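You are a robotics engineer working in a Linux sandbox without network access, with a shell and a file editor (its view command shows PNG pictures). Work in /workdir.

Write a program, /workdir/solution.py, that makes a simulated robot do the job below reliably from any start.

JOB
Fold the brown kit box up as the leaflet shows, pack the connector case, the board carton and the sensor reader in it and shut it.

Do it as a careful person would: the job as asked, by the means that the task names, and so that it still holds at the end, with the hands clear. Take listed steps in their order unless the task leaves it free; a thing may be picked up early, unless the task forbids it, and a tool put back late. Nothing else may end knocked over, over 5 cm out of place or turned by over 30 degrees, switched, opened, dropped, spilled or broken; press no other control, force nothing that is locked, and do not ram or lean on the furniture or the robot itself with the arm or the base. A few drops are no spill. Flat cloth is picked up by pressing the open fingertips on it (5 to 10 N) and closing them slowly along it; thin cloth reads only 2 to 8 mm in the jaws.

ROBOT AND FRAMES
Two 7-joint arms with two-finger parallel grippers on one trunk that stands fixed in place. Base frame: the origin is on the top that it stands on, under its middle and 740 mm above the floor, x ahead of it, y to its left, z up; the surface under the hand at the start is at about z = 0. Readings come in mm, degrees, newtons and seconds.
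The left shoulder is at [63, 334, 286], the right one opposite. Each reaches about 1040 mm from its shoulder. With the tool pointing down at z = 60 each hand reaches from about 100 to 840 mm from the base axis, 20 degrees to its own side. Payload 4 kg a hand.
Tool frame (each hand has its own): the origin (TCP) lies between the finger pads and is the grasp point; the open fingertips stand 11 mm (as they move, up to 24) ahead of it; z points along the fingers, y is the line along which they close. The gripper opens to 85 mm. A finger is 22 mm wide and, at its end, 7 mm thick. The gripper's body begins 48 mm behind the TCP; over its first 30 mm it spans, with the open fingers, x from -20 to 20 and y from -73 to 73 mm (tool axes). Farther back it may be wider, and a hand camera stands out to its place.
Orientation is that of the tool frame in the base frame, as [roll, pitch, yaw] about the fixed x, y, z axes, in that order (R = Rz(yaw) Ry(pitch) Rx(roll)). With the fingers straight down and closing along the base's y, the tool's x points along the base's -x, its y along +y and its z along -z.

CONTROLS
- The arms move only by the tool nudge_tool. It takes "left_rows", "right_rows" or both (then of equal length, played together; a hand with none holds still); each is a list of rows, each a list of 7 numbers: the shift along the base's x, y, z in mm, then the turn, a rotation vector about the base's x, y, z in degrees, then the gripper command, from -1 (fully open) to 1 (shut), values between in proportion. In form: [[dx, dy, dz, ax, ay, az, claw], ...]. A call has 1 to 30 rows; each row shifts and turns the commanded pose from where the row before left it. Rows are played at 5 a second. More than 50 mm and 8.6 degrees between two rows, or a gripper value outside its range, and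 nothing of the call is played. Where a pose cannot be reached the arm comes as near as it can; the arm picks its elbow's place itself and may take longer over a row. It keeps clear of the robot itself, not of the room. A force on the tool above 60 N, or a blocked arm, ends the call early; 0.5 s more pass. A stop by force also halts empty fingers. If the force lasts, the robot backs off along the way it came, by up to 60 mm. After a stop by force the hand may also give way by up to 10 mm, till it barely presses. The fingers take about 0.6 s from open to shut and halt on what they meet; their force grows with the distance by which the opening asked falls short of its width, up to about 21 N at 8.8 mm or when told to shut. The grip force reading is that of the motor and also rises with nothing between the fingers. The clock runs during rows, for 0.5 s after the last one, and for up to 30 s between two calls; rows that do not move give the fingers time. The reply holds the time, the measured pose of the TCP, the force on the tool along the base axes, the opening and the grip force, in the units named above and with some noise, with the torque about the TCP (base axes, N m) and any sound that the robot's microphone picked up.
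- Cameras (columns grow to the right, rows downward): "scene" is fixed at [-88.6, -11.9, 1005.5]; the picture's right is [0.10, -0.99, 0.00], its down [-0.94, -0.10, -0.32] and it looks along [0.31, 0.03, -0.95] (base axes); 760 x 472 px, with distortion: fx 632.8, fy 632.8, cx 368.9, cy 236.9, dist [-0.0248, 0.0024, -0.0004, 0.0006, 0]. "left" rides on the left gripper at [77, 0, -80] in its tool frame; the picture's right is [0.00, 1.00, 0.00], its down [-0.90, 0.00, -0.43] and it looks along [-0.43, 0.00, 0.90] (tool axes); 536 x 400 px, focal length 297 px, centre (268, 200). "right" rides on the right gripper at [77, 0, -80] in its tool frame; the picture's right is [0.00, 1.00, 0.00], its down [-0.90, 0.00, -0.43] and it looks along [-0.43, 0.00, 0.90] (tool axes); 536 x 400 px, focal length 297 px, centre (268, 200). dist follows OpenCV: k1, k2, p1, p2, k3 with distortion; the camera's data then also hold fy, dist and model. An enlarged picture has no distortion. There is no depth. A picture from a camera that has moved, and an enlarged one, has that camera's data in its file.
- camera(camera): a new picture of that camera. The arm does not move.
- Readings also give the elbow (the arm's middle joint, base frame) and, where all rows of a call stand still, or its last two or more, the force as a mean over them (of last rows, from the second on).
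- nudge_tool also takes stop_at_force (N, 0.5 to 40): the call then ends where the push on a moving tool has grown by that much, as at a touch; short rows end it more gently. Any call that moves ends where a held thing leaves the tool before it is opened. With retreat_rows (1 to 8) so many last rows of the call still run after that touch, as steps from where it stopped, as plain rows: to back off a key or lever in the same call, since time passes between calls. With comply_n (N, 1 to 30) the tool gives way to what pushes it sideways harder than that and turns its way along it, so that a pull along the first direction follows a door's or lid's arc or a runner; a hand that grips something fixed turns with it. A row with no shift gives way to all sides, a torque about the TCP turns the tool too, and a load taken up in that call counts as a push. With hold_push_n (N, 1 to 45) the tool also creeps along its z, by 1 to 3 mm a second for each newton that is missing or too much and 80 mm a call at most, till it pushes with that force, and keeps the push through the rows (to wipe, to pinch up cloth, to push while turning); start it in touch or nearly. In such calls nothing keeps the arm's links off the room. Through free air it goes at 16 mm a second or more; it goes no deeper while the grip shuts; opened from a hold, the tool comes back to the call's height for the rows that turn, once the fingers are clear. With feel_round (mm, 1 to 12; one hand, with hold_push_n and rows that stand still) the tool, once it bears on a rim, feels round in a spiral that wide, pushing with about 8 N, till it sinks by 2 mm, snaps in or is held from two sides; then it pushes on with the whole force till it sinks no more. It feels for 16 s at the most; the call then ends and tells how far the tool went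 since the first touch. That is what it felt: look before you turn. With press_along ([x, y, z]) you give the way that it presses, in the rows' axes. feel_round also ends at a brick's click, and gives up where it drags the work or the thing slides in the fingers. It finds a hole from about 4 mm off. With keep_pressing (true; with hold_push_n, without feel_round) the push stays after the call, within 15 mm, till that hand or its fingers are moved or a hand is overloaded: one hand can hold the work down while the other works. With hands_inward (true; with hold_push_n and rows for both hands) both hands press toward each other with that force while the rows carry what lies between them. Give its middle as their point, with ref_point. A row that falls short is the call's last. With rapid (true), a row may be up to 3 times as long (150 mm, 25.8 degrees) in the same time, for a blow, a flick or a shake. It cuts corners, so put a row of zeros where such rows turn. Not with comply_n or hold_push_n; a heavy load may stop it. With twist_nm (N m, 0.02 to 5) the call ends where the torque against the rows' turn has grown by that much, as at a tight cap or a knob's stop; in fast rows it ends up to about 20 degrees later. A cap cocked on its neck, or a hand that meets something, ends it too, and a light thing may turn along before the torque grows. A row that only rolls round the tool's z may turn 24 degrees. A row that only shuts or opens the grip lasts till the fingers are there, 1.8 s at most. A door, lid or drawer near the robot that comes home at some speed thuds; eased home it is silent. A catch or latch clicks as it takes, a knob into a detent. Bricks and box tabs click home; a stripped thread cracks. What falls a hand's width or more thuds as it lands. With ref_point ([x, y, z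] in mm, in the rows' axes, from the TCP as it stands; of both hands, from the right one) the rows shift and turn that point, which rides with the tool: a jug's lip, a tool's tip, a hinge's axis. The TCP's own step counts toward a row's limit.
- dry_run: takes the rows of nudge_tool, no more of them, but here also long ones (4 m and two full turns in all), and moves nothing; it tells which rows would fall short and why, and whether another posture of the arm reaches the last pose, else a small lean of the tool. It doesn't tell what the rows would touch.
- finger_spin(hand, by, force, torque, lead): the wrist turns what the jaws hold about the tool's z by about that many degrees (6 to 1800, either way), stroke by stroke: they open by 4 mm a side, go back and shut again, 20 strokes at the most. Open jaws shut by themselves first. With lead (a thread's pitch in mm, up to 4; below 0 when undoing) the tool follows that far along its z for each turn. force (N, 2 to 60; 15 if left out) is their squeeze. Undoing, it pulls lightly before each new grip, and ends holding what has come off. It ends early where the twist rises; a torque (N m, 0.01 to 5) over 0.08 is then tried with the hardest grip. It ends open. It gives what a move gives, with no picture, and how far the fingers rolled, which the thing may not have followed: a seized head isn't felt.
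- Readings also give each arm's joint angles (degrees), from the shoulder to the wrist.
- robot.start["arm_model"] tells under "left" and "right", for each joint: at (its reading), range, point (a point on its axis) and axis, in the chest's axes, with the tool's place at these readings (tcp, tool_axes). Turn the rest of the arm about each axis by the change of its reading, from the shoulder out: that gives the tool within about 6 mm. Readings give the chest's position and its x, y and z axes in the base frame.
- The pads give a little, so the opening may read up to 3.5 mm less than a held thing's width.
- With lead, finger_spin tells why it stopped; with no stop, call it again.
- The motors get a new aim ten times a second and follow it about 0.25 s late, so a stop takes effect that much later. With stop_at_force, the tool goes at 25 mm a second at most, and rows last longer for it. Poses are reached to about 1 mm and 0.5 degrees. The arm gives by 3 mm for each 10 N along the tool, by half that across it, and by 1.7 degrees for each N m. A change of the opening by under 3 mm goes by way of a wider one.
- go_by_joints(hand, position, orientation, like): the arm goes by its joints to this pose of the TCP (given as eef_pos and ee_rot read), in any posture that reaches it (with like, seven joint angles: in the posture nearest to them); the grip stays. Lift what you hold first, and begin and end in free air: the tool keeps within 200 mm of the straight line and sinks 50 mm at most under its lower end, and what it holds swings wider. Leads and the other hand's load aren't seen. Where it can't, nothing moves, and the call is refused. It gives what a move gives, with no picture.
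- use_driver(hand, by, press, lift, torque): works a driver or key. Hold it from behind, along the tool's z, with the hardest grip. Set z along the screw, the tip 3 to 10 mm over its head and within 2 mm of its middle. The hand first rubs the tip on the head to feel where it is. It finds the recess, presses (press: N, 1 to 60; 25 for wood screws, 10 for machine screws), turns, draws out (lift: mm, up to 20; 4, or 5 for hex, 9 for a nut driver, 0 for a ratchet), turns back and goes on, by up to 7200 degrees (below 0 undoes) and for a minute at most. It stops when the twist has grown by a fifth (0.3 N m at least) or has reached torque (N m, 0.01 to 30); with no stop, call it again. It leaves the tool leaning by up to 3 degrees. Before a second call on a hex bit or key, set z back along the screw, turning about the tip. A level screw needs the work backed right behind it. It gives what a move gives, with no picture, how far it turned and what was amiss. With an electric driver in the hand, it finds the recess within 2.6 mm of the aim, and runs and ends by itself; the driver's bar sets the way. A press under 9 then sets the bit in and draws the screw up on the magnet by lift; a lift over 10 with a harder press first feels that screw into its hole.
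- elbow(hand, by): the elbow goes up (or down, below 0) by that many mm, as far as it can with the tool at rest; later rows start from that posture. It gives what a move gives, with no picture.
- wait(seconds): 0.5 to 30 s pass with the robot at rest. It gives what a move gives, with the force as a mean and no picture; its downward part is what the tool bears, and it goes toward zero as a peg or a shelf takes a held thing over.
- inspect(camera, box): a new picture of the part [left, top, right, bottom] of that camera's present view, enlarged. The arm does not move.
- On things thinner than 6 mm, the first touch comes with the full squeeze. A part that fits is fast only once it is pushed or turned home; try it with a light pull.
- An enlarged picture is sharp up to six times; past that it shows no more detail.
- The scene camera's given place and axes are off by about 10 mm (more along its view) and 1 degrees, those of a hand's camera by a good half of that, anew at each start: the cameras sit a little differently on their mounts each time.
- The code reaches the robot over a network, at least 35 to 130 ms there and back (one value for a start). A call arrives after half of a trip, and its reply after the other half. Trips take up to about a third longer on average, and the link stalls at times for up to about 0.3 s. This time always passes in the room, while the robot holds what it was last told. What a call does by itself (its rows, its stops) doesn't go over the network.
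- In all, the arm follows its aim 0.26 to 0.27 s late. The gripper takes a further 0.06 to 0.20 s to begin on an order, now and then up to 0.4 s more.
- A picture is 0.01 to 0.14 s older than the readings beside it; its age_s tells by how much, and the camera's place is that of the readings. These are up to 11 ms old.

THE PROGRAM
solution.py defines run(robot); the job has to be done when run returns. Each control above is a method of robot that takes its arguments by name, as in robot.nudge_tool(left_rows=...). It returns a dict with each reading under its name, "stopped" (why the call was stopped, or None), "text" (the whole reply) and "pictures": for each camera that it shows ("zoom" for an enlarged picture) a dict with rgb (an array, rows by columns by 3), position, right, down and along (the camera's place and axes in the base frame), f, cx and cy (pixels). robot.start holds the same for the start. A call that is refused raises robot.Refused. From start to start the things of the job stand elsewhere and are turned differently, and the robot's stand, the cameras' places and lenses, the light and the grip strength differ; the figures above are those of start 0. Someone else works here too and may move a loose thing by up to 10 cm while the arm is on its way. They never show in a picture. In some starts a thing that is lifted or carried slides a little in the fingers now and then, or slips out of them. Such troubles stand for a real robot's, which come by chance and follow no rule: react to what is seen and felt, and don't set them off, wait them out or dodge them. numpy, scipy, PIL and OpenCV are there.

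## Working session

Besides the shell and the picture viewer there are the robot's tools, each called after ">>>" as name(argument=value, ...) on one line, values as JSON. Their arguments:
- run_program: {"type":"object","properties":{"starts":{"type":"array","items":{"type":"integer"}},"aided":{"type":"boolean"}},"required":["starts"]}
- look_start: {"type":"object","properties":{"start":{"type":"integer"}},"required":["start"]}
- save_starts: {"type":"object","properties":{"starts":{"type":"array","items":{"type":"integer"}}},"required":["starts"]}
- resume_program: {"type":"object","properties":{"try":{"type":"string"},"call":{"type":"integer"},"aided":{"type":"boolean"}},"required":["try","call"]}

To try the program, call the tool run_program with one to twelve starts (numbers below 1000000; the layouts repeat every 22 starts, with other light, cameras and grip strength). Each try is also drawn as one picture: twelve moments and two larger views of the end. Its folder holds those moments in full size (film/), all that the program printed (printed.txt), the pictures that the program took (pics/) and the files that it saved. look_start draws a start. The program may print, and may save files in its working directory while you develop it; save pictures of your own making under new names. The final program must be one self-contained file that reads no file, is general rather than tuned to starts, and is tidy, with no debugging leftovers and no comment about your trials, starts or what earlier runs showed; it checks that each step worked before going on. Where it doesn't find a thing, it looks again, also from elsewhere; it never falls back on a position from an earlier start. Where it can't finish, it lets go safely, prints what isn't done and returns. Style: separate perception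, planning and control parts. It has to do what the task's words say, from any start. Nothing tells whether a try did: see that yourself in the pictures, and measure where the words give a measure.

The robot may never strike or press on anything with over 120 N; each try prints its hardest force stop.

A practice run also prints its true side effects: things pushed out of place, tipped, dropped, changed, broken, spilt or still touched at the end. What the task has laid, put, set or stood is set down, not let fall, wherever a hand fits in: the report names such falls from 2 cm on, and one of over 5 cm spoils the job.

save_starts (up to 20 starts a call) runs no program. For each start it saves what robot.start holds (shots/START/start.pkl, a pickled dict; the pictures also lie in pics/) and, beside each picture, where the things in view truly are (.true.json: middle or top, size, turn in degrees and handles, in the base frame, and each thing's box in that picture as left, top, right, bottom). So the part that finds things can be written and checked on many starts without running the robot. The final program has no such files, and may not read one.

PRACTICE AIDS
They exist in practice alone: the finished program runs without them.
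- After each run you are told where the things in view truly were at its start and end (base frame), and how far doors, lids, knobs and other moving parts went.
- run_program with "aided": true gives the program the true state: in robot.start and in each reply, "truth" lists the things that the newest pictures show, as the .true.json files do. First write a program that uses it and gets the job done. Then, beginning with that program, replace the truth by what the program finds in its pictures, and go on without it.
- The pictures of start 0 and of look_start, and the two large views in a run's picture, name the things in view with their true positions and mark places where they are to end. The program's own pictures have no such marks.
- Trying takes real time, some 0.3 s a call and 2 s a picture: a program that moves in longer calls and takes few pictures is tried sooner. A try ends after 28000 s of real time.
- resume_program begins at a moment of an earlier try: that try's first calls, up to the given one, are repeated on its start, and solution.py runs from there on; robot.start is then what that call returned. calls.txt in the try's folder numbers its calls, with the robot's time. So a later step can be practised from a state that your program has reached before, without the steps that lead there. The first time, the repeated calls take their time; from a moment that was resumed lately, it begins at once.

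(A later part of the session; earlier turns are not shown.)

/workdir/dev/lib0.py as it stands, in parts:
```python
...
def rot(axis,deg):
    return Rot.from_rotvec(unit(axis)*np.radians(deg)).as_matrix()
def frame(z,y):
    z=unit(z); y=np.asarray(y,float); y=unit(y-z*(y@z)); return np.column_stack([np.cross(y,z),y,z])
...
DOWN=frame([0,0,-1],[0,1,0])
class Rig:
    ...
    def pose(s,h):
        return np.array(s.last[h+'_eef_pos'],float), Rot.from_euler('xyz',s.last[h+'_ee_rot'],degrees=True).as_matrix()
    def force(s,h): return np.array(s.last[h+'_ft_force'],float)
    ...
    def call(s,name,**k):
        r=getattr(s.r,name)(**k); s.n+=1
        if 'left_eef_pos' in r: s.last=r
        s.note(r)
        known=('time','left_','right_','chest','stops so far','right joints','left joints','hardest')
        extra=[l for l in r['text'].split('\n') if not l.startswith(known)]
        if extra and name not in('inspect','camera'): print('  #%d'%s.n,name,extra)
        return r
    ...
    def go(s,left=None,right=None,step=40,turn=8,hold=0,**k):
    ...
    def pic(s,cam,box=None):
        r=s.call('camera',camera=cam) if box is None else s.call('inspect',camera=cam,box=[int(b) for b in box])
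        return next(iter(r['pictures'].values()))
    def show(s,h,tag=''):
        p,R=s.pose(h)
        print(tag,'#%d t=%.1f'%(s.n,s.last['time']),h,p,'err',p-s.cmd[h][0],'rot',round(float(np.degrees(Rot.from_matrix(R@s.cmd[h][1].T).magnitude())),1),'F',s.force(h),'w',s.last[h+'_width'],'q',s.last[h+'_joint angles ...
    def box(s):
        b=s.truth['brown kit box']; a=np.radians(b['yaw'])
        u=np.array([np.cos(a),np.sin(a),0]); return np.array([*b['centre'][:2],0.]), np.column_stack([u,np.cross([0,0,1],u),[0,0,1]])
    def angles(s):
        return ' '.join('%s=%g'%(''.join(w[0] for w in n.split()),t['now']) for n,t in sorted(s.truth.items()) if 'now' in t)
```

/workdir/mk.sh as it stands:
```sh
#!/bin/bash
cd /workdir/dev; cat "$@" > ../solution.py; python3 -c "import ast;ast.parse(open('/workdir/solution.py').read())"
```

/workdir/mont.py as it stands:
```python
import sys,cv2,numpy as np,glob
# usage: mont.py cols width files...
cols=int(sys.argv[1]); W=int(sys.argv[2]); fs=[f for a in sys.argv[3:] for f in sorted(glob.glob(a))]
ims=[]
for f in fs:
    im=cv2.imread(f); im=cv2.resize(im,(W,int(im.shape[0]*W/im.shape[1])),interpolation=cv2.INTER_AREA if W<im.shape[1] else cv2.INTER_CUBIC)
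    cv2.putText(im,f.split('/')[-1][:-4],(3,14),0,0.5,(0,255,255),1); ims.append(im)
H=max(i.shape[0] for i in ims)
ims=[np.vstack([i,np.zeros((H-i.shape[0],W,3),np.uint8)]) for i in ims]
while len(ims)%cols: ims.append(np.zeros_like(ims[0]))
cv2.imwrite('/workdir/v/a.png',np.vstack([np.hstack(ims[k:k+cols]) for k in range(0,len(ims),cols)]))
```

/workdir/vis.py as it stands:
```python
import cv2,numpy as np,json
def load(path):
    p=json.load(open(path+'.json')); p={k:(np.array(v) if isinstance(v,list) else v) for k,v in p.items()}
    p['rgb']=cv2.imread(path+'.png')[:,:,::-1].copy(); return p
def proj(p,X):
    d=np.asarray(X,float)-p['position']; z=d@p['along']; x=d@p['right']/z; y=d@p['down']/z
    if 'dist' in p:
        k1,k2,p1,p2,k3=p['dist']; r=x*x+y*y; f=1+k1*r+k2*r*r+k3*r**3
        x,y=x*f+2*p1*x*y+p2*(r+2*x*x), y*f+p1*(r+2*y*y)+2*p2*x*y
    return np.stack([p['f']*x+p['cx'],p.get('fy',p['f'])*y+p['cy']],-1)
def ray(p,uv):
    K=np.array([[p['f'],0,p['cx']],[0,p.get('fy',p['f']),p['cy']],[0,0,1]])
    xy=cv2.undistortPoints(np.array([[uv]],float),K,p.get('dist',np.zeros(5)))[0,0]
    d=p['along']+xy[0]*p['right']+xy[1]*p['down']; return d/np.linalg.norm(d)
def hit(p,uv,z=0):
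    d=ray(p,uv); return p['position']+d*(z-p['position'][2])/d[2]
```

View /workdir/v/a.png

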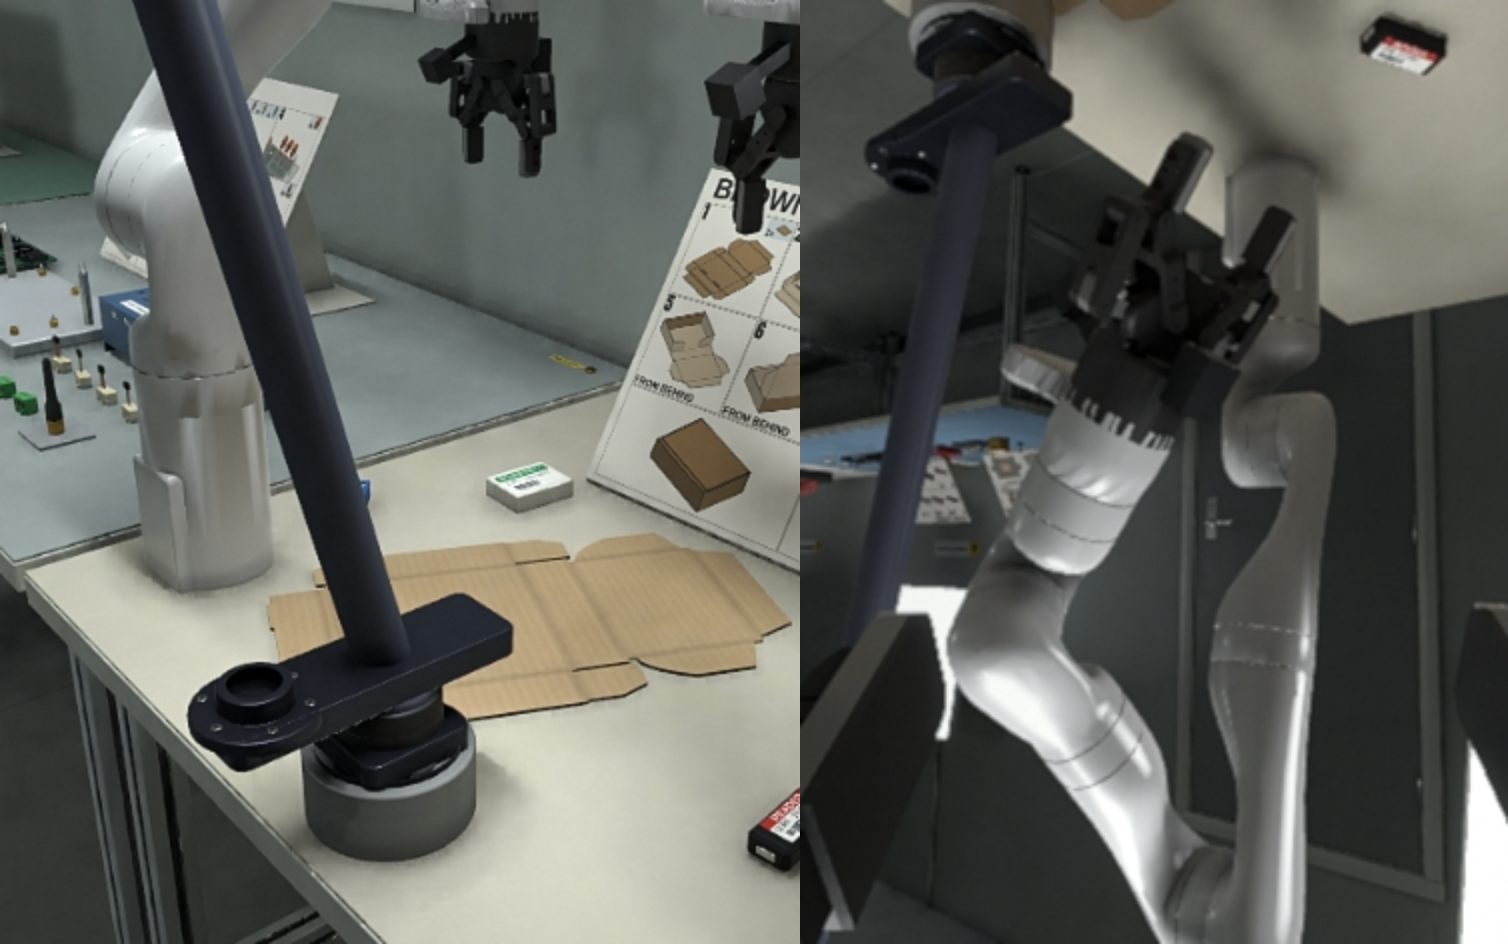

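```bash
cd /workdir/dev; cat > e1.py <<'EOF'
def run(robot):
    g=Rig(robot)
    g.go(left=([430,400,330],None)); g.go(right=([260,-80,200],None,1))
    RL=rot([0,0,1],-110)@rot([0,1,0],-50)@DOWN
    g.go(left=([300,190,200],RL),hold=2); g.show('left'); g.show('right')
    def snap():
        p=g.pic('left'); T,R=g.pose('right'); d=T-R[:,2]*70-p['position']; z=d@p['along']; x=p['cx']+p['f']*(d@p['right'])/z; y=p['cy']+p['f']*(d@p['down'])/z
        g.pic('left',[max(0,x-130),max(0,y-130),min(536,x+130),min(400,y+130)]); print(json.dumps([T.tolist(),R.tolist()]))
    snap()
    g.go(right=(None,rot([0,0,1],-90)@DOWN,1),hold=3); snap()
    g.go(right=(None,None,0),hold=3); snap()
    g.go(right=(None,None,-1),hold=3); snap()
    g.go(right=(None,rot([0,0,1],-179)@DOWN,-1),hold=3); snap()
EOF
../mk.sh lib0.py e1.py
```

```text
(no output)
```

>>> run_program(starts=[8], aided=true)

```text
start 8: the program ran to its end; ended at 18 s after 17 calls; force stops 0; side effects: none; picture: runs/007_start8/film.png
truly, at the start (base frame, mm): brown kit box middle [168.0, 41.0, 2.0], turned -86.0 degrees; connector case middle [187.0, 213.0, 9.0], turned -55.0 degrees; brown kit box inside top [170.0, 41.0, 3.0], turned -86.0 degrees; board carton middle [329.0, 258.0, 9.0], turned 63.0 degrees; sensor reader middle [242.0, -207.0, 9.0], turned -148.0 degrees; box leaflet middle [504.0, -36.0, 133.0], turned -95.0 degrees; brown kit box right lid wing middle [324.0, -34.0, 2.0], turned to 0.0 degrees (shut 90.0, open 0.0); brown kit box lid flap middle [381.0, 57.0, 2.0], turned to 0.0 degrees (shut 90.0, open 0.0); brown kit box lid middle [315.0, 52.0, 2.0], turned to -0.0 degrees (shut 90.0, open 0.0); brown kit box right back ear middle [251.0, -49.0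, 2.0], turned to 0.0 degrees (shut 90.0, open 0.0); brown kit box back wall middle [244.0, 47.0, 2.0], turned to -0.0 degrees (shut 90.0, open 0.0); brown kit box left lid wing middle [311.0, 138.0, 2.0], turned to 0.0 degrees (shut 90.0, open 0.0); brown kit box right side middle [175.0, -55.0, 2.0], turned to 0.0 degrees (shut 90.0, open 0.0); hub hood middle [245.0, 725.0, 40.0], turned -90.0 degrees; brown kit box left back ear middle [236.0, 142.0, 2.0], turned to 0.0 degrees (shut 90.0, open 0.0)
truly, at the end (base frame, mm): brown kit box middle [168.0, 41.0, 2.0], turned -86.0 degrees; connector case middle [187.0, 213.0, 9.0], turned -55.0 degrees; brown kit box inside top [170.0, 41.0, 3.0], turned -86.0 degrees; board carton middle [329.0, 258.0, 9.0], turned 63.0 degrees; sensor reader middle [242.0, -207.0, 9.0], turned -148.0 degrees; brown kit box right back ear middle [251.0, -49.0, 2.0], turned to 0.0 degrees (shut 90.0, open 0.0); brown kit box left lid wing middle [311.0, 138.0, 2.0], turned to 0.0 degrees (shut 90.0, open 0.0); brown kit box right lid wing middle [324.0, -34.0, 2.0], turned to 0.0 degrees (shut 90.0, open 0.0); brown kit box left back ear middle [236.0, 142.0, 2.0], turned to 0.0 degrees (shut 90.0, open 0.0); brown kit box right side middle [175.0, -55.0, 2.0], turned to 0.0 degrees (shut 90.0, open 0.0); brown kit box back wall middle [244.0, 47.0, 2.0], turned to -0.0 degrees (shut 90.0, open 0.0); brown kit box lid middle [315.0, 52.0, 2.0], turned to -0.0 degrees (shut 90.0, open 0.0); brown kit box left side middle [161.0, 137.0, 2.0], turned to 0.0 degrees (shut 90.0, open 0.0); brown kit box lid flap middle [381.0, 57.0, 2.0], turned to 0.0 degrees (shut 90.0, open 0.0); brown kit box right front ear middle [98.0, -60.0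, 2.0], turned to -0.0 degrees (shut 90.0, open 0.0); box leaflet middle [504.0, -36.0, 133.0], turned -95.0 degrees
truly, parts that move: brown kit box right lid wing turns from 90 (shut) to 0 (open) degrees: 0 at the start, 0 to 0 on the way, 0 at the end; brown kit box lid flap turns from 90 (shut) to 0 (open) degrees: 0 at the start, 0 to 0 on the way, 0 at the end; brown kit box lid turns from 90 (shut) to 0 (open) degrees: -0 at the start, -0 to -0 on the way, -0 at the end; brown kit box right back ear turns from 90 (shut) to 0 (open) degrees: 0 at the start, 0 to 0 on the way, 0 at the end; brown kit box back wall turns from 90 (shut) to 0 (open) degrees: -0 at the start, -0 to -0 on the way, -0 at the end; brown kit box left lid wing turns from 90 (shut) to 0 (open) degrees: 0 at the start, 0 to 0 on the way, 0 at the end; brown kit box right side turns from 90 (shut) to 0 (open) degrees: 0 at the start, 0 to 0 on the way, 0 at the end; brown kit box left back ear turns from 90 (shut) to 0 (open) degrees: 0 at the start, 0 to 0 on the way, 0 at the end
 #3 t=7.1 left [299.3 190.4 200.5] err [-0.7  0.4  0.5] rot 0.3 F [ 0.1 -0.1 -0.2] w 85.3 q [14.1, 27.5, 38.8, 126.6, -48.1, 83.3, -13.0] el [255.4, 288.9, 657.2]
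 #3 t=7.1 right [262.2 -82.  199. ] err [ 2.2 -2.  -1. ] rot 0.2 F [ 0.2 -1.1  0.6] w 0.0 q [27.6, 11.4, -26.7, 117.3, 6.3, 52.5, 122.2] el [135.2, -295.8, 698.9]
[[262.2, -82.0, 199.0], [[-0.9999984769132877, 0.0017453177327606494, 6.09233293045294e-06], [0.0017453283658983227, 0.9999923845803573, 0.00349064609865885], [-4.235164736271502e-22, 0.0034906514152236376, -0.9999939076577904]]]
[[260.2, -80.6, 199.9], [[2.220446049250313e-16, 1.0, 1.2246467991473532e-16], [1.0, -2.220446049250313e-16, -2.465190328815662e-32], [0.0, 1.2246467991473532e-16, -1.0]]]
[[260.2, -80.6, 199.9], [[2.220446049250313e-16, 1.0, 1.2246467991473532e-16], [1.0, -2.220446049250313e-16, -2.465190328815662e-32], [0.0, 1.2246467991473532e-16, -1.0]]]
[[260.2, -80.6, 199.9], [[2.220446049250313e-16, 1.0, 1.2246467991473532e-16], [1.0, -2.220446049250313e-16, -2.465190328815662e-32], [0.0, 1.2246467991473532e-16, -1.0]]]
[[260.2, -80.6, 199.1], [[0.9998705408910482, 0.01571338496954885, 0.0034628010398558653], [0.01570722161746842, -0.9998750138886412, 0.0017999417349640395], [0.0034906514152237326, -0.0017453177327606496, -0.9999923845803573]]]
```

```bash
cd /workdir; d=$(ls -d runs/* | tail -1); python3 mont.py 3 536 "$d/pics/*zoom.png" "$d/pics/004*left.png"; ls $d/pics
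```

```text
000_left.json
000_left.png
000_right.json
000_right.png
000_scene.json
000_scene.png
005_left.json
005_left.png
006_zoom.json
006_zoom.png
008_left.json
008_left.png
009_zoom.json
009_zoom.png
012_left.json
012_left.png
013_zoom.json
013_zoom.png
015_left.json
015_left.png
016_zoom.json
016_zoom.png
019_left.json
019_left.png
020_zoom.json
020_zoom.png
```

View /workdir/v/a.png

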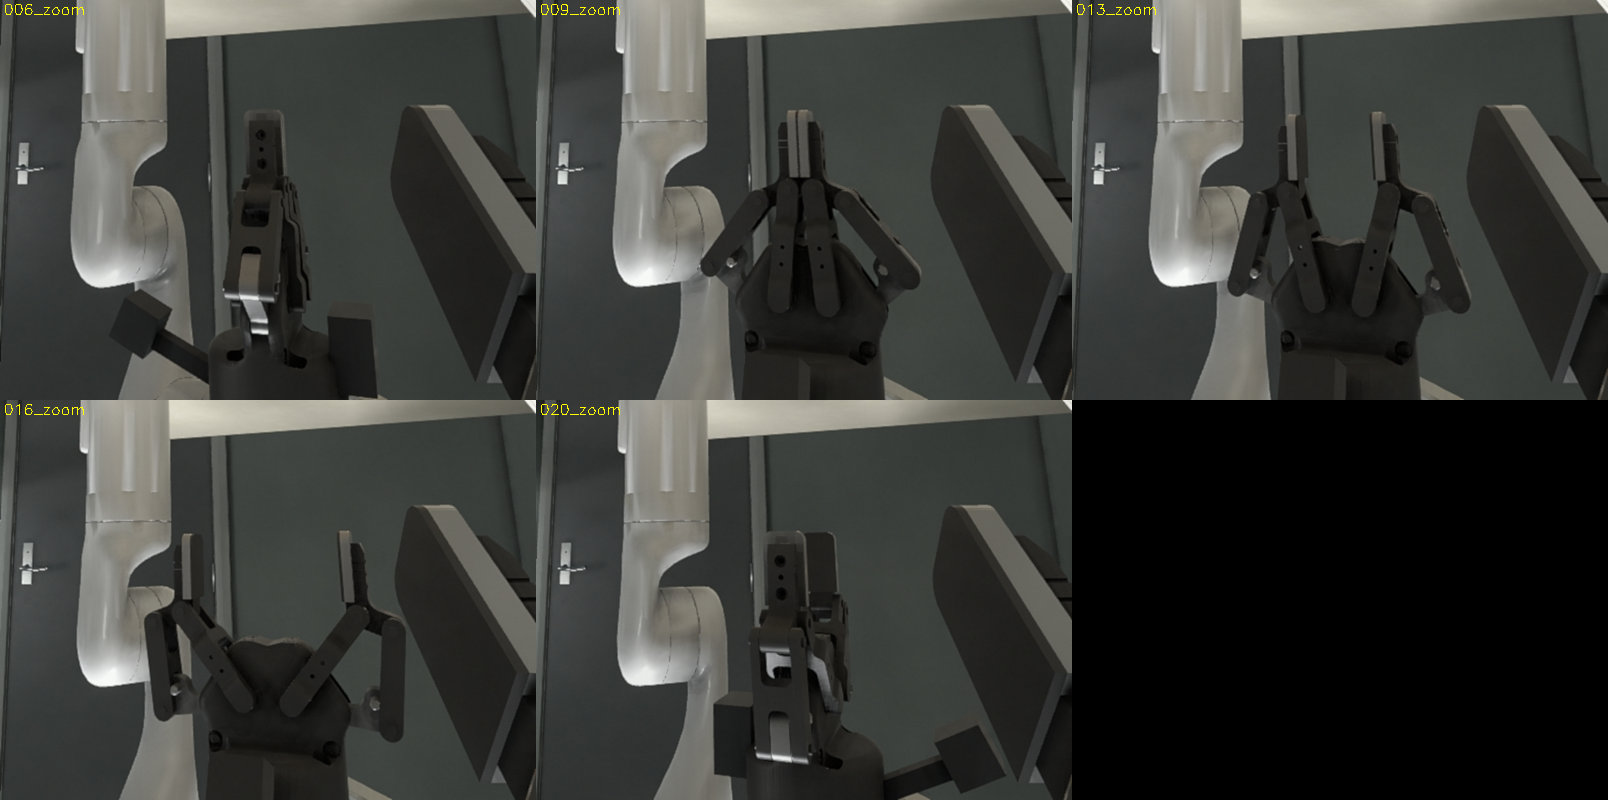

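```bash
cd /workdir; python3 -c "
from vis import *
L=[json.loads(l) for l in open('runs/007_start8/printed.txt') if l.startswith('[[')]
S=3.2; out=[]
for f,k,ax,off in [('006_zoom',0,0,8),('009_zoom',1,1,-11),('013_zoom',2,1,-11),('016_zoom',3,1,-11)]:
    p=load('runs/007_start8/pics/'+f); T=np.array(L[k][0]); R=np.array(L[k][1])
    a0,a1=(-60,100) if ax==0 else (-80,80)
    U,V=np.meshgrid(np.arange(a0,a1,1/S),np.arange(-130,30,1/S))
    n=R[:,1-ax]; n=n*np.sign(n@(p['position']-T))
    X=T+U[...,None]*R[:,ax]+V[...,None]*R[:,2]+n*abs(off)
    m=proj(p,X).astype(np.float32)
    im=cv2.remap(p['rgb'][:,:,::-1].copy(),m[...,0]-.5,m[...,1]-.5,cv2.INTER_CUBIC)
    im=np.clip(im*2.2,0,255).astype(np.uint8)
    for x in range(a0,a1,10):
        if x%20==0: cv2.putText(im,str(x),(int((x-a0)*S)-10,12),0,.35,(0,255,255),1)
        for y in range(-130,30,10):
            cv2.circle(im,(int((x-a0)*S),int((y+130)*S)),1,(0,255,255),-1)
            if x==a0: cv2.putText(im,str(y),(0,int((y+130)*S)-3),0,.35,(0,255,255),1)
    out.append(im)
cv2.imwrite('v/a.png',np.vstack([np.hstack(out[:2]),np.hstack(out[2:])]))
"
```

```text
(no output)
```

View /workdir/v/a.png

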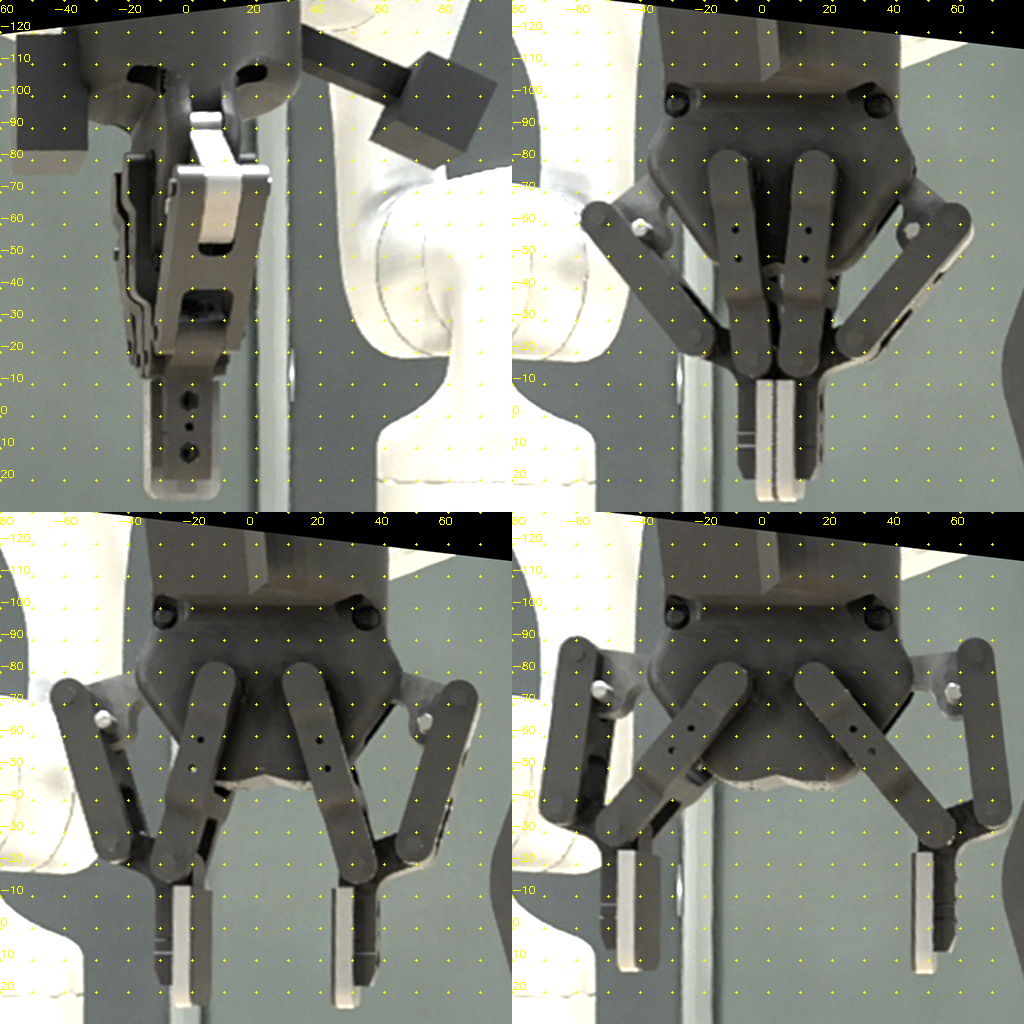

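```bash
cd /workdir/dev; cat > e2.py <<'EOF'
def run(robot):
    g=Rig(robot)
    c,B=g.box(); u,v,z=B.T
    W=lambda a,b,h: c+a*u+b*v+h*z
    RL=rot(-u-v,25)@frame(-z,-u); RR=frame(-z,-u)
    print(RL[:,2])
    TIP=24
    g.go(left=([400,350,330],None,1),right=([300,-60,330],None,1))
    g.go(left=(W(-60,45,60)-RL[:,2]*TIP,RL),right=(W(140,0,60)-RR[:,2]*TIP,RR),hold=2); g.show('left'); g.show('right')
    g.go(left=(W(-60,45,15)-RL[:,2]*TIP,RL),right=(W(135,0,15)-RR[:,2]*TIP,RR),hold=2); g.show('left'); g.show('right')
    g.go(right=(W(135,0,-10)-RR[:,2]*TIP,RR),step=1.5,stop_at_force=3); g.show('right','touch')
    g.call('wait',seconds=0.5); g.show('right')
    z0=g.pose('right')[0][2]+g.force('right')[2]*0.0
    print('z0',z0)
    g.go(left=(W(-60,45,-10)-RL[:,2]*TIP,RL),step=1.5,stop_at_force=12); g.show('left','touch')
    g.call('wait',seconds=0.5); g.show('left')
    g.go(right=(W(130,0,z0+0.5),RR),hold=3); g.show('right')
    g.go(right=(W(110,0,z0+0.5),RR),step=1,stop_at_force=4); g.show('right','edge')
    g.call('wait',seconds=0.5); g.show('right'); g.show('left')
    g.pic('right'); g.pic('left'); g.pic('scene')
    p0=g.cmd['right'][0].copy()-u*0.7; print(B.T@(p0-c))
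    for a in [0,3,6,10,15,20,30,40,50,60]:
        t=np.radians(a)
        g.go(right=(p0-u*39*(1-np.cos(t))+z*39*np.sin(t),RR),step=2,hold=3); print(a,B.T@(g.pose('right')[0]-c),B.T@g.force('right'),B.T@g.force('left'),g.angles())
    g.pic('right'); g.pic('left'); g.pic('scene')
    print(g.angles())
EOF
../mk.sh lib0.py e2.py
```

```text
(no output)
```

>>> run_program(starts=[8], aided=true)

```text
start 8: the program ran to its end; ended at 35 s after 26 calls; force stops 0; side effects: kit box is still touched; picture: runs/008_start8/film.png
truly, at the start (base frame, mm): brown kit box middle [168.0, 41.0, 2.0], turned -86.0 degrees; connector case middle [187.0, 213.0, 9.0], turned -55.0 degrees; brown kit box inside top [170.0, 41.0, 3.0], turned -86.0 degrees; board carton middle [329.0, 258.0, 9.0], turned 63.0 degrees; sensor reader middle [242.0, -207.0, 9.0], turned -148.0 degrees; box leaflet middle [504.0, -36.0, 133.0], turned -95.0 degrees; brown kit box right lid wing middle [324.0, -34.0, 2.0], turned to 0.0 degrees (shut 90.0, open 0.0); brown kit box lid flap middle [381.0, 57.0, 2.0], turned to 0.0 degrees (shut 90.0, open 0.0); brown kit box lid middle [315.0, 52.0, 2.0], turned to -0.0 degrees (shut 90.0, open 0.0); brown kit box right back ear middle [251.0, -49.0, 2.0], turned to 0.0 degrees (shut 90.0, open 0.0); brown kit box back wall middle [244.0, 47.0, 2.0], turned to -0.0 degrees (shut 90.0, open 0.0); brown kit box left lid wing middle [311.0, 138.0, 2.0], turned to 0.0 degrees (shut 90.0, open 0.0); brown kit box right side middle [175.0, -55.0, 2.0], turned to 0.0 degrees (shut 90.0, open 0.0); hub hood middle [245.0, 725.0, 40.0], turned -90.0 degrees; brown kit box left back ear middle [236.0, 142.0, 2.0], turned to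 0.0 degrees (shut 90.0, open 0.0)
truly, at the end (base frame, mm): brown kit box middle [168.0, 41.0, 2.0], turned -86.0 degrees; connector case middle [187.0, 213.0, 9.0], turned -55.0 degrees; brown kit box inside top [170.0, 41.0, 3.0], turned -86.0 degrees; sensor reader middle [242.0, -207.0, 9.0], turned -148.0 degrees; brown kit box left back ear middle [236.0, 142.0, 2.0], turned to 0.2 degrees (shut 90.0, open 0.0); brown kit box right side middle [175.0, -55.0, 2.0], turned to -0.0 degrees (shut 90.0, open 0.0); brown kit box left side middle [161.0, 137.0, 2.0], turned to 0.2 degrees (shut 90.0, open 0.0); brown kit box back wall middle [244.0, 47.0, 2.0], turned to 0.2 degrees (shut 90.0, open 0.0); brown kit box right back ear middle [251.0, -49.0, 2.0], turned to 0.1 degrees (shut 90.0, open 0.0); brown kit box right front ear middle [98.0, -60.0, 2.0], turned to -0.0 degrees (shut 90.0, open 0.0); brown kit box lid middle [315.0, 52.0, 2.0], turned to -0.0 degrees (shut 90.0, open 0.0); brown kit box left front ear middle [84.0, 131.0, 2.0], turned to -0.0 degrees (shut 90.0, open 0.0); brown kit box front wall middle [92.0, 35.0, 2.0], turned to -0.0 degrees (shut 90.0, open 0.0); brown kit box wall top middle [69.0, 34.0, 2.0], turned to -0.0 degrees (shut 90.0, open 0.0); brown kit box right lid wing middle [324.0, -34.0, 2.0], turned to -0.0 degrees (shut 90.0, open 0.0); brown kit box inner wall middle [47.0, 32.0, 2.0], turned to -0.0 degrees (shut 90.0, open 0.0)
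truly, parts that move: brown kit box right lid wing turns from 90 (shut) to 0 (open) degrees: 0 at the start, 0 to 0 on the way, -0 at the end; brown kit box lid flap turns from 90 (shut) to 0 (open) degrees: 0 at the start, 0 to 0 on the way, 0 at the end; brown kit box lid turns from 90 (shut) to 0 (open) degrees: -0 at the start, -0 to -0 on the way, -0 at the end; brown kit box right back ear turns from 90 (shut) to 0 (open) degrees: 0 at the start, 0 to 0.1 on the way, 0.1 at the end; brown kit box back wall turns from 90 (shut) to 0 (open) degrees: -0 at the start, -0 to 0.2 on the way, 0.2 at the end; brown kit box left lid wing turns from 90 (shut) to 0 (open) degrees: 0 at the start, 0 to 0 on the way, -0 at the end; brown kit box right side turns from 90 (shut) to 0 (open) degrees: 0 at the start, 0 to 0 on the way, -0 at the end; brown kit box left back ear turns from 90 (shut) to 0 (open) degrees: 0 at the start, 0 to 0.2 on the way, 0.2 at the end
 2.6] w 0.0 q [63.8, 48.2, 54.0, 141.9, -78.2, 62.0, -126.8] el [207.0, 49.8, 563.2]
 #8 t=14.9 right [176.9 -89.1  24.9] err [-0.2 -0.4  0.5] rot 0.1 F [-1.6 -0.5 -0.7] w 0.0 q [56.5, 32.0, -9.7, 139.3, 29.7, 10.4, 89.8] el [188.5, -150.4, 639.6]
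  #9 nudge_tool ["stopped in row 5 (right hand): the force on the tool changed by as much as was asked; the commanded pose now lies on the row's line, as far along as the tool got"]
edge #9 t=16.6 right [175.9 -85.3  24. ] err [0. 0. 0.] rot 0.0 F [1.1 0.4 0.3] w 0.0 q [57.0, 32.3, -9.8, 138.9, 29.6, 10.6, 89.4] el [187.0, -147.1, 642.5]
 #10 t=17.6 right [176.8 -85.5  23.8] err [ 0.9 -0.2 -0.2] rot 0.0 F [-0.5  0.4 -0.3] w 0.0 q [56.7, 32.4, -9.8, 138.8, 29.7, 10.7, 89.6] el [189.0, -147.4, 641.7]
 #10 t=17.6 left [212.8 111.5  28.8] err [0.1 0.  0.3] rot 0.0 F [ 0.1 -0.2  1.9] w 0.0 q [63.8, 48.1, 54.0, 141.9, -78.1, 62.0, -126.9] el [207.0, 49.8, 563.2]
[125.8  -0.9  24. ]
0 [126.    0.   23.9] [-0.2  0.2  0.2] [ 0.1 -0.   1.5] bw=0.2 fw=-0 iw=-0 lbe=0.2 lfe=-0 llw=-0 ls=0.2 l=-0 lf=0 rbe=0.1 rfe=-0 rlw=-0 rs=-0 wt=-0
3 [125.9  -0.8  25.9] [-0.2  0.7  0.4] [-0.1  0.2  1.2] bw=0.2 fw=-0 iw=-0 lbe=0.2 lfe=-0 llw=-0 ls=0.2 l=-0 lf=0 rbe=0.1 rfe=-0 rlw=-0 rs=-0 wt=-0
6 [125.6  -0.4  28.5] [ 0.3 -0.6  0.5] [-0.   0.8  1.4] bw=0.2 fw=-0 iw=-0 lbe=0.2 lfe=-0 llw=-0 ls=0.2 l=-0 lf=0 rbe=0.1 rfe=-0 rlw=-0 rs=-0 wt=-0
10 [124.8  -0.3  31.6] [ 0.6  0.9 -0.5] [ 0.1 -0.6  1.6] bw=0.2 fw=-0 iw=-0 lbe=0.2 lfe=-0 llw=-0 ls=0.2 l=-0 lf=0 rbe=0.1 rfe=-0 rlw=-0 rs=-0 wt=-0
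15 [124.3  -0.4  34.2] [-0.4 -0.1 -0.1] [0.7 0.5 0.5] bw=0.2 fw=-0 iw=-0 lbe=0.2 lfe=-0 llw=-0 ls=0.2 l=-0 lf=0 rbe=0.1 rfe=-0 rlw=-0 rs=-0 wt=-0
20 [122.8  -1.4  38.6] [0.8 0.7 0. ] [-0.3 -0.9  0.8] bw=0.2 fw=-0 iw=-0 lbe=0.2 lfe=-0 llw=-0 ls=0.2 l=-0 lf=0 rbe=0.1 rfe=-0 rlw=-0 rs=-0 wt=-0
30 [121.4   0.2  43.6] [ 0.5 -0.5  0.5] [0.7 0.4 1.9] bw=0.2 fw=-0 iw=-0 lbe=0.2 lfe=-0 llw=-0 ls=0.2 l=-0 lf=0 rbe=0.1 rfe=-0 rlw=-0 rs=-0 wt=-0
40 [116.6   0.5  49.8] [-0.2 -0.1 -0.2] [0.1 0.1 1.7] bw=0.2 fw=-0 iw=-0 lbe=0.2 lfe=-0 llw=-0 ls=0.2 l=-0 lf=0 rbe=0.1 rfe=-0 rlw=-0 rs=-0 wt=-0
50 [112.2   1.   54.3] [ 0.3  0.8 -0.2] [-0.2 -0.5  1.3] bw=0.2 fw=-0 iw=-0 lbe=0.2 lfe=-0 llw=-0 ls=0.2 l=-0 lf=0 rbe=0.1 rfe=-0 rlw=-0 rs=-0 wt=-0
60 [106.8   0.4  57.7] [ 0.4 -0.4 -0.1] [-0.3  0.1  1.6] bw=0.2 fw=-0 iw=-0 lbe=0.2 lfe=-0 llw=-0 ls=0.2 l=-0 lf=0 rbe=0.1 rfe=-0 rlw=-0 rs=-0 wt=-0
bw=0.2 fw=-0 iw=-0 lbe=0.2 lfe=-0 llw=-0 ls=0.2 l=-0 lf=0 rbe=0.1 rfe=-0 rlw=-0 rs=-0 wt=-0
```

```bash
cd /workdir; d=$(ls -d runs/* | tail -1); cut -c1-260 $d/printed.txt | head -14; python3 mont.py 3 500 $(ls $d/pics/*.png | tail -6)
```

```text
[-0.3 -0.3 -0.9]
 #2 t=4.7 left [213.  110.6  83.9] err [-2.4 -1.   2.1] rot 0.1 F [-0.6 -0.1  0.1] w 0.0 q [70.4, 37.5, 62.2, 140.1, -65.2, 62.6, -140.0] el [155.4, 88.8, 616.3]
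 #2 t=4.7 right [177.3 -98.3  82. ] err [-0.5  0.4 -2. ] rot 0.4 F [ 0.5 -0.7  0.1] w 0.0 q [43.9, 21.6, -23.2, 137.5, 20.3, 23.8, 99.5] el [174.3, -229.2, 677.5]
 #3 t=6.1 left [213.5 111.4  36.1] err [-1.9 -0.2 -0.7] rot 0.2 F [0.8 0.3 0.1] w 0.0 q [64.5, 46.7, 55.2, 141.7, -76.3, 62.1, -128.5] el [197.9, 51.1, 572.6]
 #3 t=6.1 right [176.  -94.8  37.1] err [-1.4 -1.1 -1.9] rot 0.1 F [ 0.4  0.2 -0.1] w 0.0 q [54.1, 29.6, -12.4, 139.8, 28.4, 12.8, 91.2] el [188.2, -168.6, 654.0]
  #4 nudge_tool ["stopped in row 12 (right hand): the force on the tool changed by as much as was asked; the commanded pose now lies on the row's line, as far along as the tool got"]
touch #4 t=9.0 right [177.  -94.3  23.9] err [0. 0. 0.] rot 0.0 F [-0.7  0.7  0.8] w 0.0 q [56.6, 32.0, -8.9, 140.2, 30.2, 9.4, 89.9] el [188.5, -150.4, 639.6]
 #5 t=10.1 right [177.1 -94.2  23.9] err [0.1 0.1 0. ] rot 0.0 F [-0.1  0.  -0.6] w 0.0 q [56.6, 32.0, -8.9, 140.2, 30.2, 9.4, 89.9] el [188.5, -150.4, 639.6]
z0 23.9
  #6 nudge_tool ["stopped in row 9 (left hand): the force on the tool changed by as much as was asked; the commanded pose now lies on the row's line, as far along as the tool got"]
touch #6 t=12.5 left [212.7 111.5  28.5] err [0. 0. 0.] rot 0.0 F [-0.2  0.   3.3] w 0.0 q [63.8, 48.1, 54.0, 141.9, -78.2, 62.0, -126.8] el [207.0, 49.8, 563.2]
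 #7 t=13.6 left [212.7 111.5  28.5] err [0. 0. 0.] rot 0.0 F [-0.4  0.1  2.6] w 0.0 q [63.8, 48.2, 54.0, 141.9, -78.2, 62.0, -126.8] el [207.0, 49.8, 563.2]
 #8 t=14.9 right [176.9 -89.1  24.9] err [-0.2 -0.4  0.5] rot 0.1 F [-1.6 -0.5 -0.7] w 0.0 q [56.5, 32.0, -9.7, 139.3, 29.7, 10.4, 89.8] el [188.5, -150.4, 639.6]
  #9 nudge_tool ["stopped in row 5 (right hand): the force on the tool changed by as much as was asked; the commanded pose now lies on the row's line, as far along as the tool got"]
```

View /workdir/v/a.png

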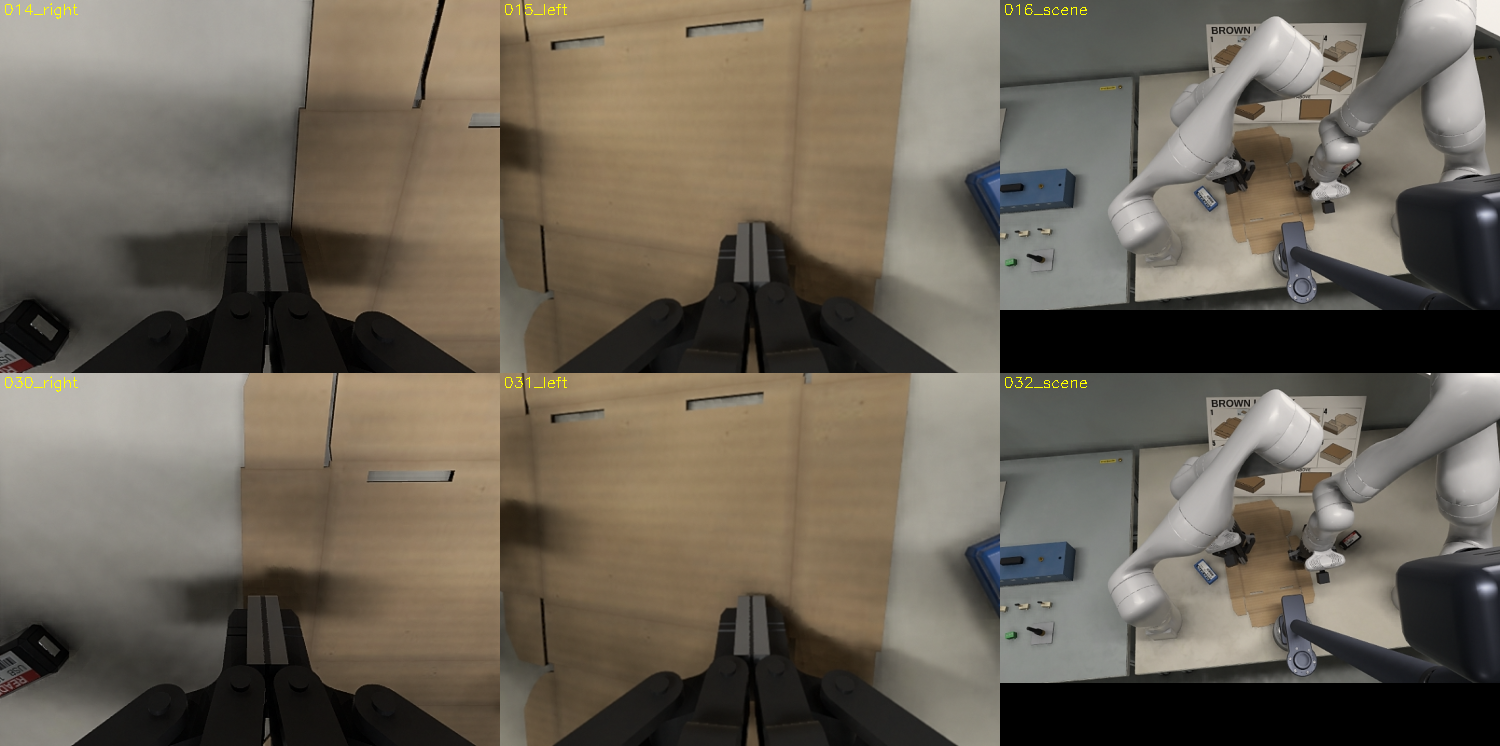

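```bash
cd /workdir/dev; cat >> lib0.py <<'EOF'
_log=open('log.txt','w') if 'runs' in os.getcwd() else sys.stdout
_print=print
def print(*a,**k): _print(*a,**k,file=_log); _log.flush()
EOF
sed -i "s/print('  #%d'%s.n,name,extra)/print('  #%d'%s.n,[e.replace('the force on the tool changed by as much as was asked','touch')[:150].split('; the commanded')[0] for e in extra])/" lib0.py
cat > e2.py <<'EOF'
def run(robot):
    g=Rig(robot)
    c,B=np.array([168.2,41.2,0]),rot([0,0,1],-86); u,v,z=B.T
    W=lambda a,b,h: c+a*u+b*v+h*z
    RL=rot(-u-v,25)@frame(-z,-u); RR=frame(-z,-u)
    g.go(left=(g.cmd['left'][0]+RL[:,2]*3-z*2,RL),step=1,hold=3); g.show('left')
    for a in [126,124,123,122,121,120]:
        g.go(right=(W(a,0,25.0),RR),step=1,hold=3); print(a,B.T@(g.pose('right')[0]-c),B.T@g.force('right'),B.T@g.force('left'))
        if (B.T@g.force('right'))[0]>4: break
    g.pic('right'); g.pic('left'); g.pic('scene')
    p0=g.cmd['right'][0].copy(); print(B.T@(p0-c))
    for a in [0,3,6,10,15,20,30,40,50,60,70,80]:
        t=np.radians(a)
        g.go(right=(p0-u*39*(1-np.cos(t))+z*39*np.sin(t)*(1-0.2*a/90),RR),step=2,hold=4); print(a,B.T@(g.pose('right')[0]-c),B.T@g.force('right'),B.T@g.force('left'),g.truth['right side']['now'])
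    g.pic('right'); g.pic('left'); g.pic('scene')
    print(g.angles())
    g.go(right=(g.cmd['right'][0]+u*60,RR),step=5,hold=4); print(g.angles())
    for i in range(3):
        g.call('wait',seconds=5); print(g.angles())
EOF
../mk.sh lib0.py e2.py
```

```text
(no output)
```

>>> resume_program(try="008_start8", call=8, aided=true)

```text
start 8: the program ran to its end; ended at 71 s after 29 calls; force stops 0; side effects: kit box is still touched; picture: runs/009_start8/film.png
truly, at the start (base frame, mm): brown kit box middle [168.0, 41.0, 2.0], turned -86.0 degrees; connector case middle [187.0, 213.0, 9.0], turned -55.0 degrees; brown kit box inside top [170.0, 41.0, 3.0], turned -86.0 degrees; board carton middle [329.0, 258.0, 9.0], turned 63.0 degrees; sensor reader middle [242.0, -207.0, 9.0], turned -148.0 degrees; box leaflet middle [504.0, -36.0, 133.0], turned -95.0 degrees; brown kit box right lid wing middle [324.0, -34.0, 2.0], turned to 0.0 degrees (shut 90.0, open 0.0); brown kit box lid flap middle [381.0, 57.0, 2.0], turned to 0.0 degrees (shut 90.0, open 0.0); brown kit box lid middle [315.0, 52.0, 2.0], turned to -0.0 degrees (shut 90.0, open 0.0); brown kit box right back ear middle [251.0, -49.0, 2.0], turned to 0.0 degrees (shut 90.0, open 0.0); brown kit box back wall middle [244.0, 47.0, 2.0], turned to -0.0 degrees (shut 90.0, open 0.0); brown kit box left lid wing middle [311.0, 138.0, 2.0], turned to 0.0 degrees (shut 90.0, open 0.0); brown kit box right side middle [175.0, -55.0, 2.0], turned to 0.0 degrees (shut 90.0, open 0.0); hub hood middle [245.0, 725.0, 40.0], turned -90.0 degrees; brown kit box left back ear middle [236.0, 142.0, 2.0], turned to 0.0 degrees (shut 90.0, open 0.0)
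truly, at the end (base frame, mm): brown kit box middle [168.0, 40.0, 2.0], turned -86.0 degrees; connector case middle [187.0, 213.0, 9.0], turned -55.0 degrees; brown kit box inside top [170.0, 40.0, 3.0], turned -86.0 degrees; sensor reader middle [242.0, -207.0, 9.0], turned -148.0 degrees; brown kit box left back ear middle [236.0, 142.0, 2.0], turned to 0.2 degrees (shut 90.0, open 0.0); brown kit box left side middle [161.0, 136.0, 2.0], turned to 0.2 degrees (shut 90.0, open 0.0); brown kit box right side middle [175.0, -56.0, 2.0], turned to -0.0 degrees (shut 90.0, open 0.0); brown kit box back wall middle [244.0, 46.0, 2.0], turned to 0.2 degrees (shut 90.0, open 0.0); brown kit box right front ear middle [98.0, -61.0, 2.0], turned to -0.0 degrees (shut 90.0, open 0.0); brown kit box right back ear middle [251.0, -50.0, 2.0], turned to 0.1 degrees (shut 90.0, open 0.0); brown kit box lid middle [315.0, 51.0, 2.0], turned to -0.1 degrees (shut 90.0, open 0.0); brown kit box left front ear middle [84.0, 130.0, 2.0], turned to -0.0 degrees (shut 90.0, open 0.0); brown kit box front wall middle [92.0, 35.0, 2.0], turned to -0.0 degrees (shut 90.0, open 0.0); brown kit box wall top middle [69.0, 33.0, 2.0], turned to -0.0 degrees (shut 90.0, open 0.0); brown kit box right lid wing middle [324.0, -34.0, 2.0], turned to -0.0 degrees (shut 90.0, open 0.0); brown kit box lid flap middle [381.0, 56.0, 2.0], turned to -0.0 degrees (shut 90.0, open 0.0)
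truly, parts that move: brown kit box right lid wing turns from 90 (shut) to 0 (open) degrees: 0 at the start, 0 to 0 on the way, -0 at the end; brown kit box lid flap turns from 90 (shut) to 0 (open) degrees: 0 at the start, 0 to 0 on the way, -0 at the end; brown kit box lid turns from 90 (shut) to 0 (open) degrees: -0 at the start, -0.1 to -0 on the way, -0.1 at the end; brown kit box right back ear turns from 90 (shut) to 0 (open) degrees: 0 at the start, 0 to 0.2 on the way, 0.1 at the end; brown kit box back wall turns from 90 (shut) to 0 (open) degrees: -0 at the start, -0 to 0.2 on the way, 0.2 at the end; brown kit box left lid wing turns from 90 (shut) to 0 (open) degrees: 0 at the start, 0 to 0 on the way, -0 at the end; brown kit box right side turns from 90 (shut) to 0 (open) degrees: 0 at the start, -0.1 to 0 on the way, -0 at the end; brown kit box left back ear turns from 90 (shut) to 0 (open) degrees: 0 at the start, 0 to 0.2 on the way, 0.2 at the end
```

```bash
cd /workdir; d=$(ls -d runs/* | tail -1); cut -c1-260 $d/log.txt; python3 mont.py 3 500 $(ls $d/pics/*.png | tail -3)
```

```text
 #1 t=17.1 left [213.  111.3  27.5] err [0.9 1.1 3.7] rot 0.3 F [ 0.8  2.4 12.4] w 0.0 q [63.7, 48.2, 53.9, 142.1, -78.7, 61.9, -126.4] el [205.6, 49.4, 562.4]
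126 [125.7  -0.6  25.2] [ 0.1 -0.  -0.4] [-3.4  1.6 12.5]
124 [123.4  -0.4  25.2] [0.  0.3 0.7] [-2.7  0.9 12.8]
123 [122.6  -0.1  25. ] [1.  0.1 0.4] [-3.2  0.8 11.9]
122 [121.2  -0.9  25.5] [ 0.7 -0.4  1. ] [-2.9  0.4 12.7]
121 [120.4  -0.8  26.4] [ 0.5 -0.   2.3] [-2.1  0.9 12.6]
120 [118.9  -0.5  26.7] [ 1.8 -0.1  3.7] [-3.2  0.3 11.8]
[120.  -0.  25.]
0 [118.9  -0.5  26.7] [ 1.7 -0.8  3.9] [-3.   0.3 12.6] -0.1
3 [118.7  -0.4  27.1] [-0.5  0.4  0. ] [-2.7  1.  12.4] -0.0
6 [119.    0.4  27.8] [-0.  -0.3  0.7] [-2.5  1.  12.6] -0.0
10 [119.3   0.3  30.6] [-0.1  0.9 -0.6] [-2.   0.  13.2] -0.0
15 [119.4   0.3  34.3] [-0.3  0.   0.9] [-2.   0.1 11.8] -0.0
20 [117.5   0.   37.4] [ 0.8 -0.8 -0.1] [-3.   0.2 13. ] -0.0
30 [113.6  -0.9  42.3] [0.7 1.2 0.4] [-3.4  1.7 11.4] -0.0
40 [110.1   0.4  47. ] [-0.4 -0.3 -0.4] [-1.8  0.8 11.4] -0.0
50 [105.7  -0.3  50.3] [ 0.4  0.4 -0.3] [-2.2  1.3 12.7] -0.0
60 [99.5 -0.  53.8] [ 0.2  0.2 -0.3] [-2.5  1.3 12.3] -0.0
70 [92.7  0.2 55.8] [ 0.1 -0.9  0.1] [-1.7  1.3 12.9] -0.0
80 [87.4 -0.2 57.2] [ 0.1 -0.4  0.5] [-1.8 -0.2 12.5] -0.0
bw=0.2 fw=-0 iw=-0 lbe=0.2 lfe=-0 llw=-0 ls=0.2 l=-0 rbe=0.2 rfe=-0 rlw=-0 rs=-0 wt=-0
bw=0.2 fw=-0 iw=-0 lbe=0.2 lfe=-0 llw=-0 ls=0.2 l=-0 rbe=0.2 rfe=-0 rlw=-0 rs=-0 wt=-0
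bw=0.2 fw=-0 iw=-0 lbe=0.2 lfe=-0 llw=-0 ls=0.2 l=-0 rbe=0.2 rfe=-0 rlw=-0 rs=-0 wt=-0
bw=0.2 fw=-0 iw=-0 lbe=0.2 lfe=-0 llw=-0 ls=0.2 l=-0 rbe=0.1 rfe=-0 rlw=-0 rs=-0 wt=-0
bw=0.2 fw=-0 iw=-0 lbe=0.2 lfe=-0 llw=-0 ls=0.2 l=-0.1 rbe=0.1 rfe=-0 rlw=-0 rs=-0 wt=-0
```

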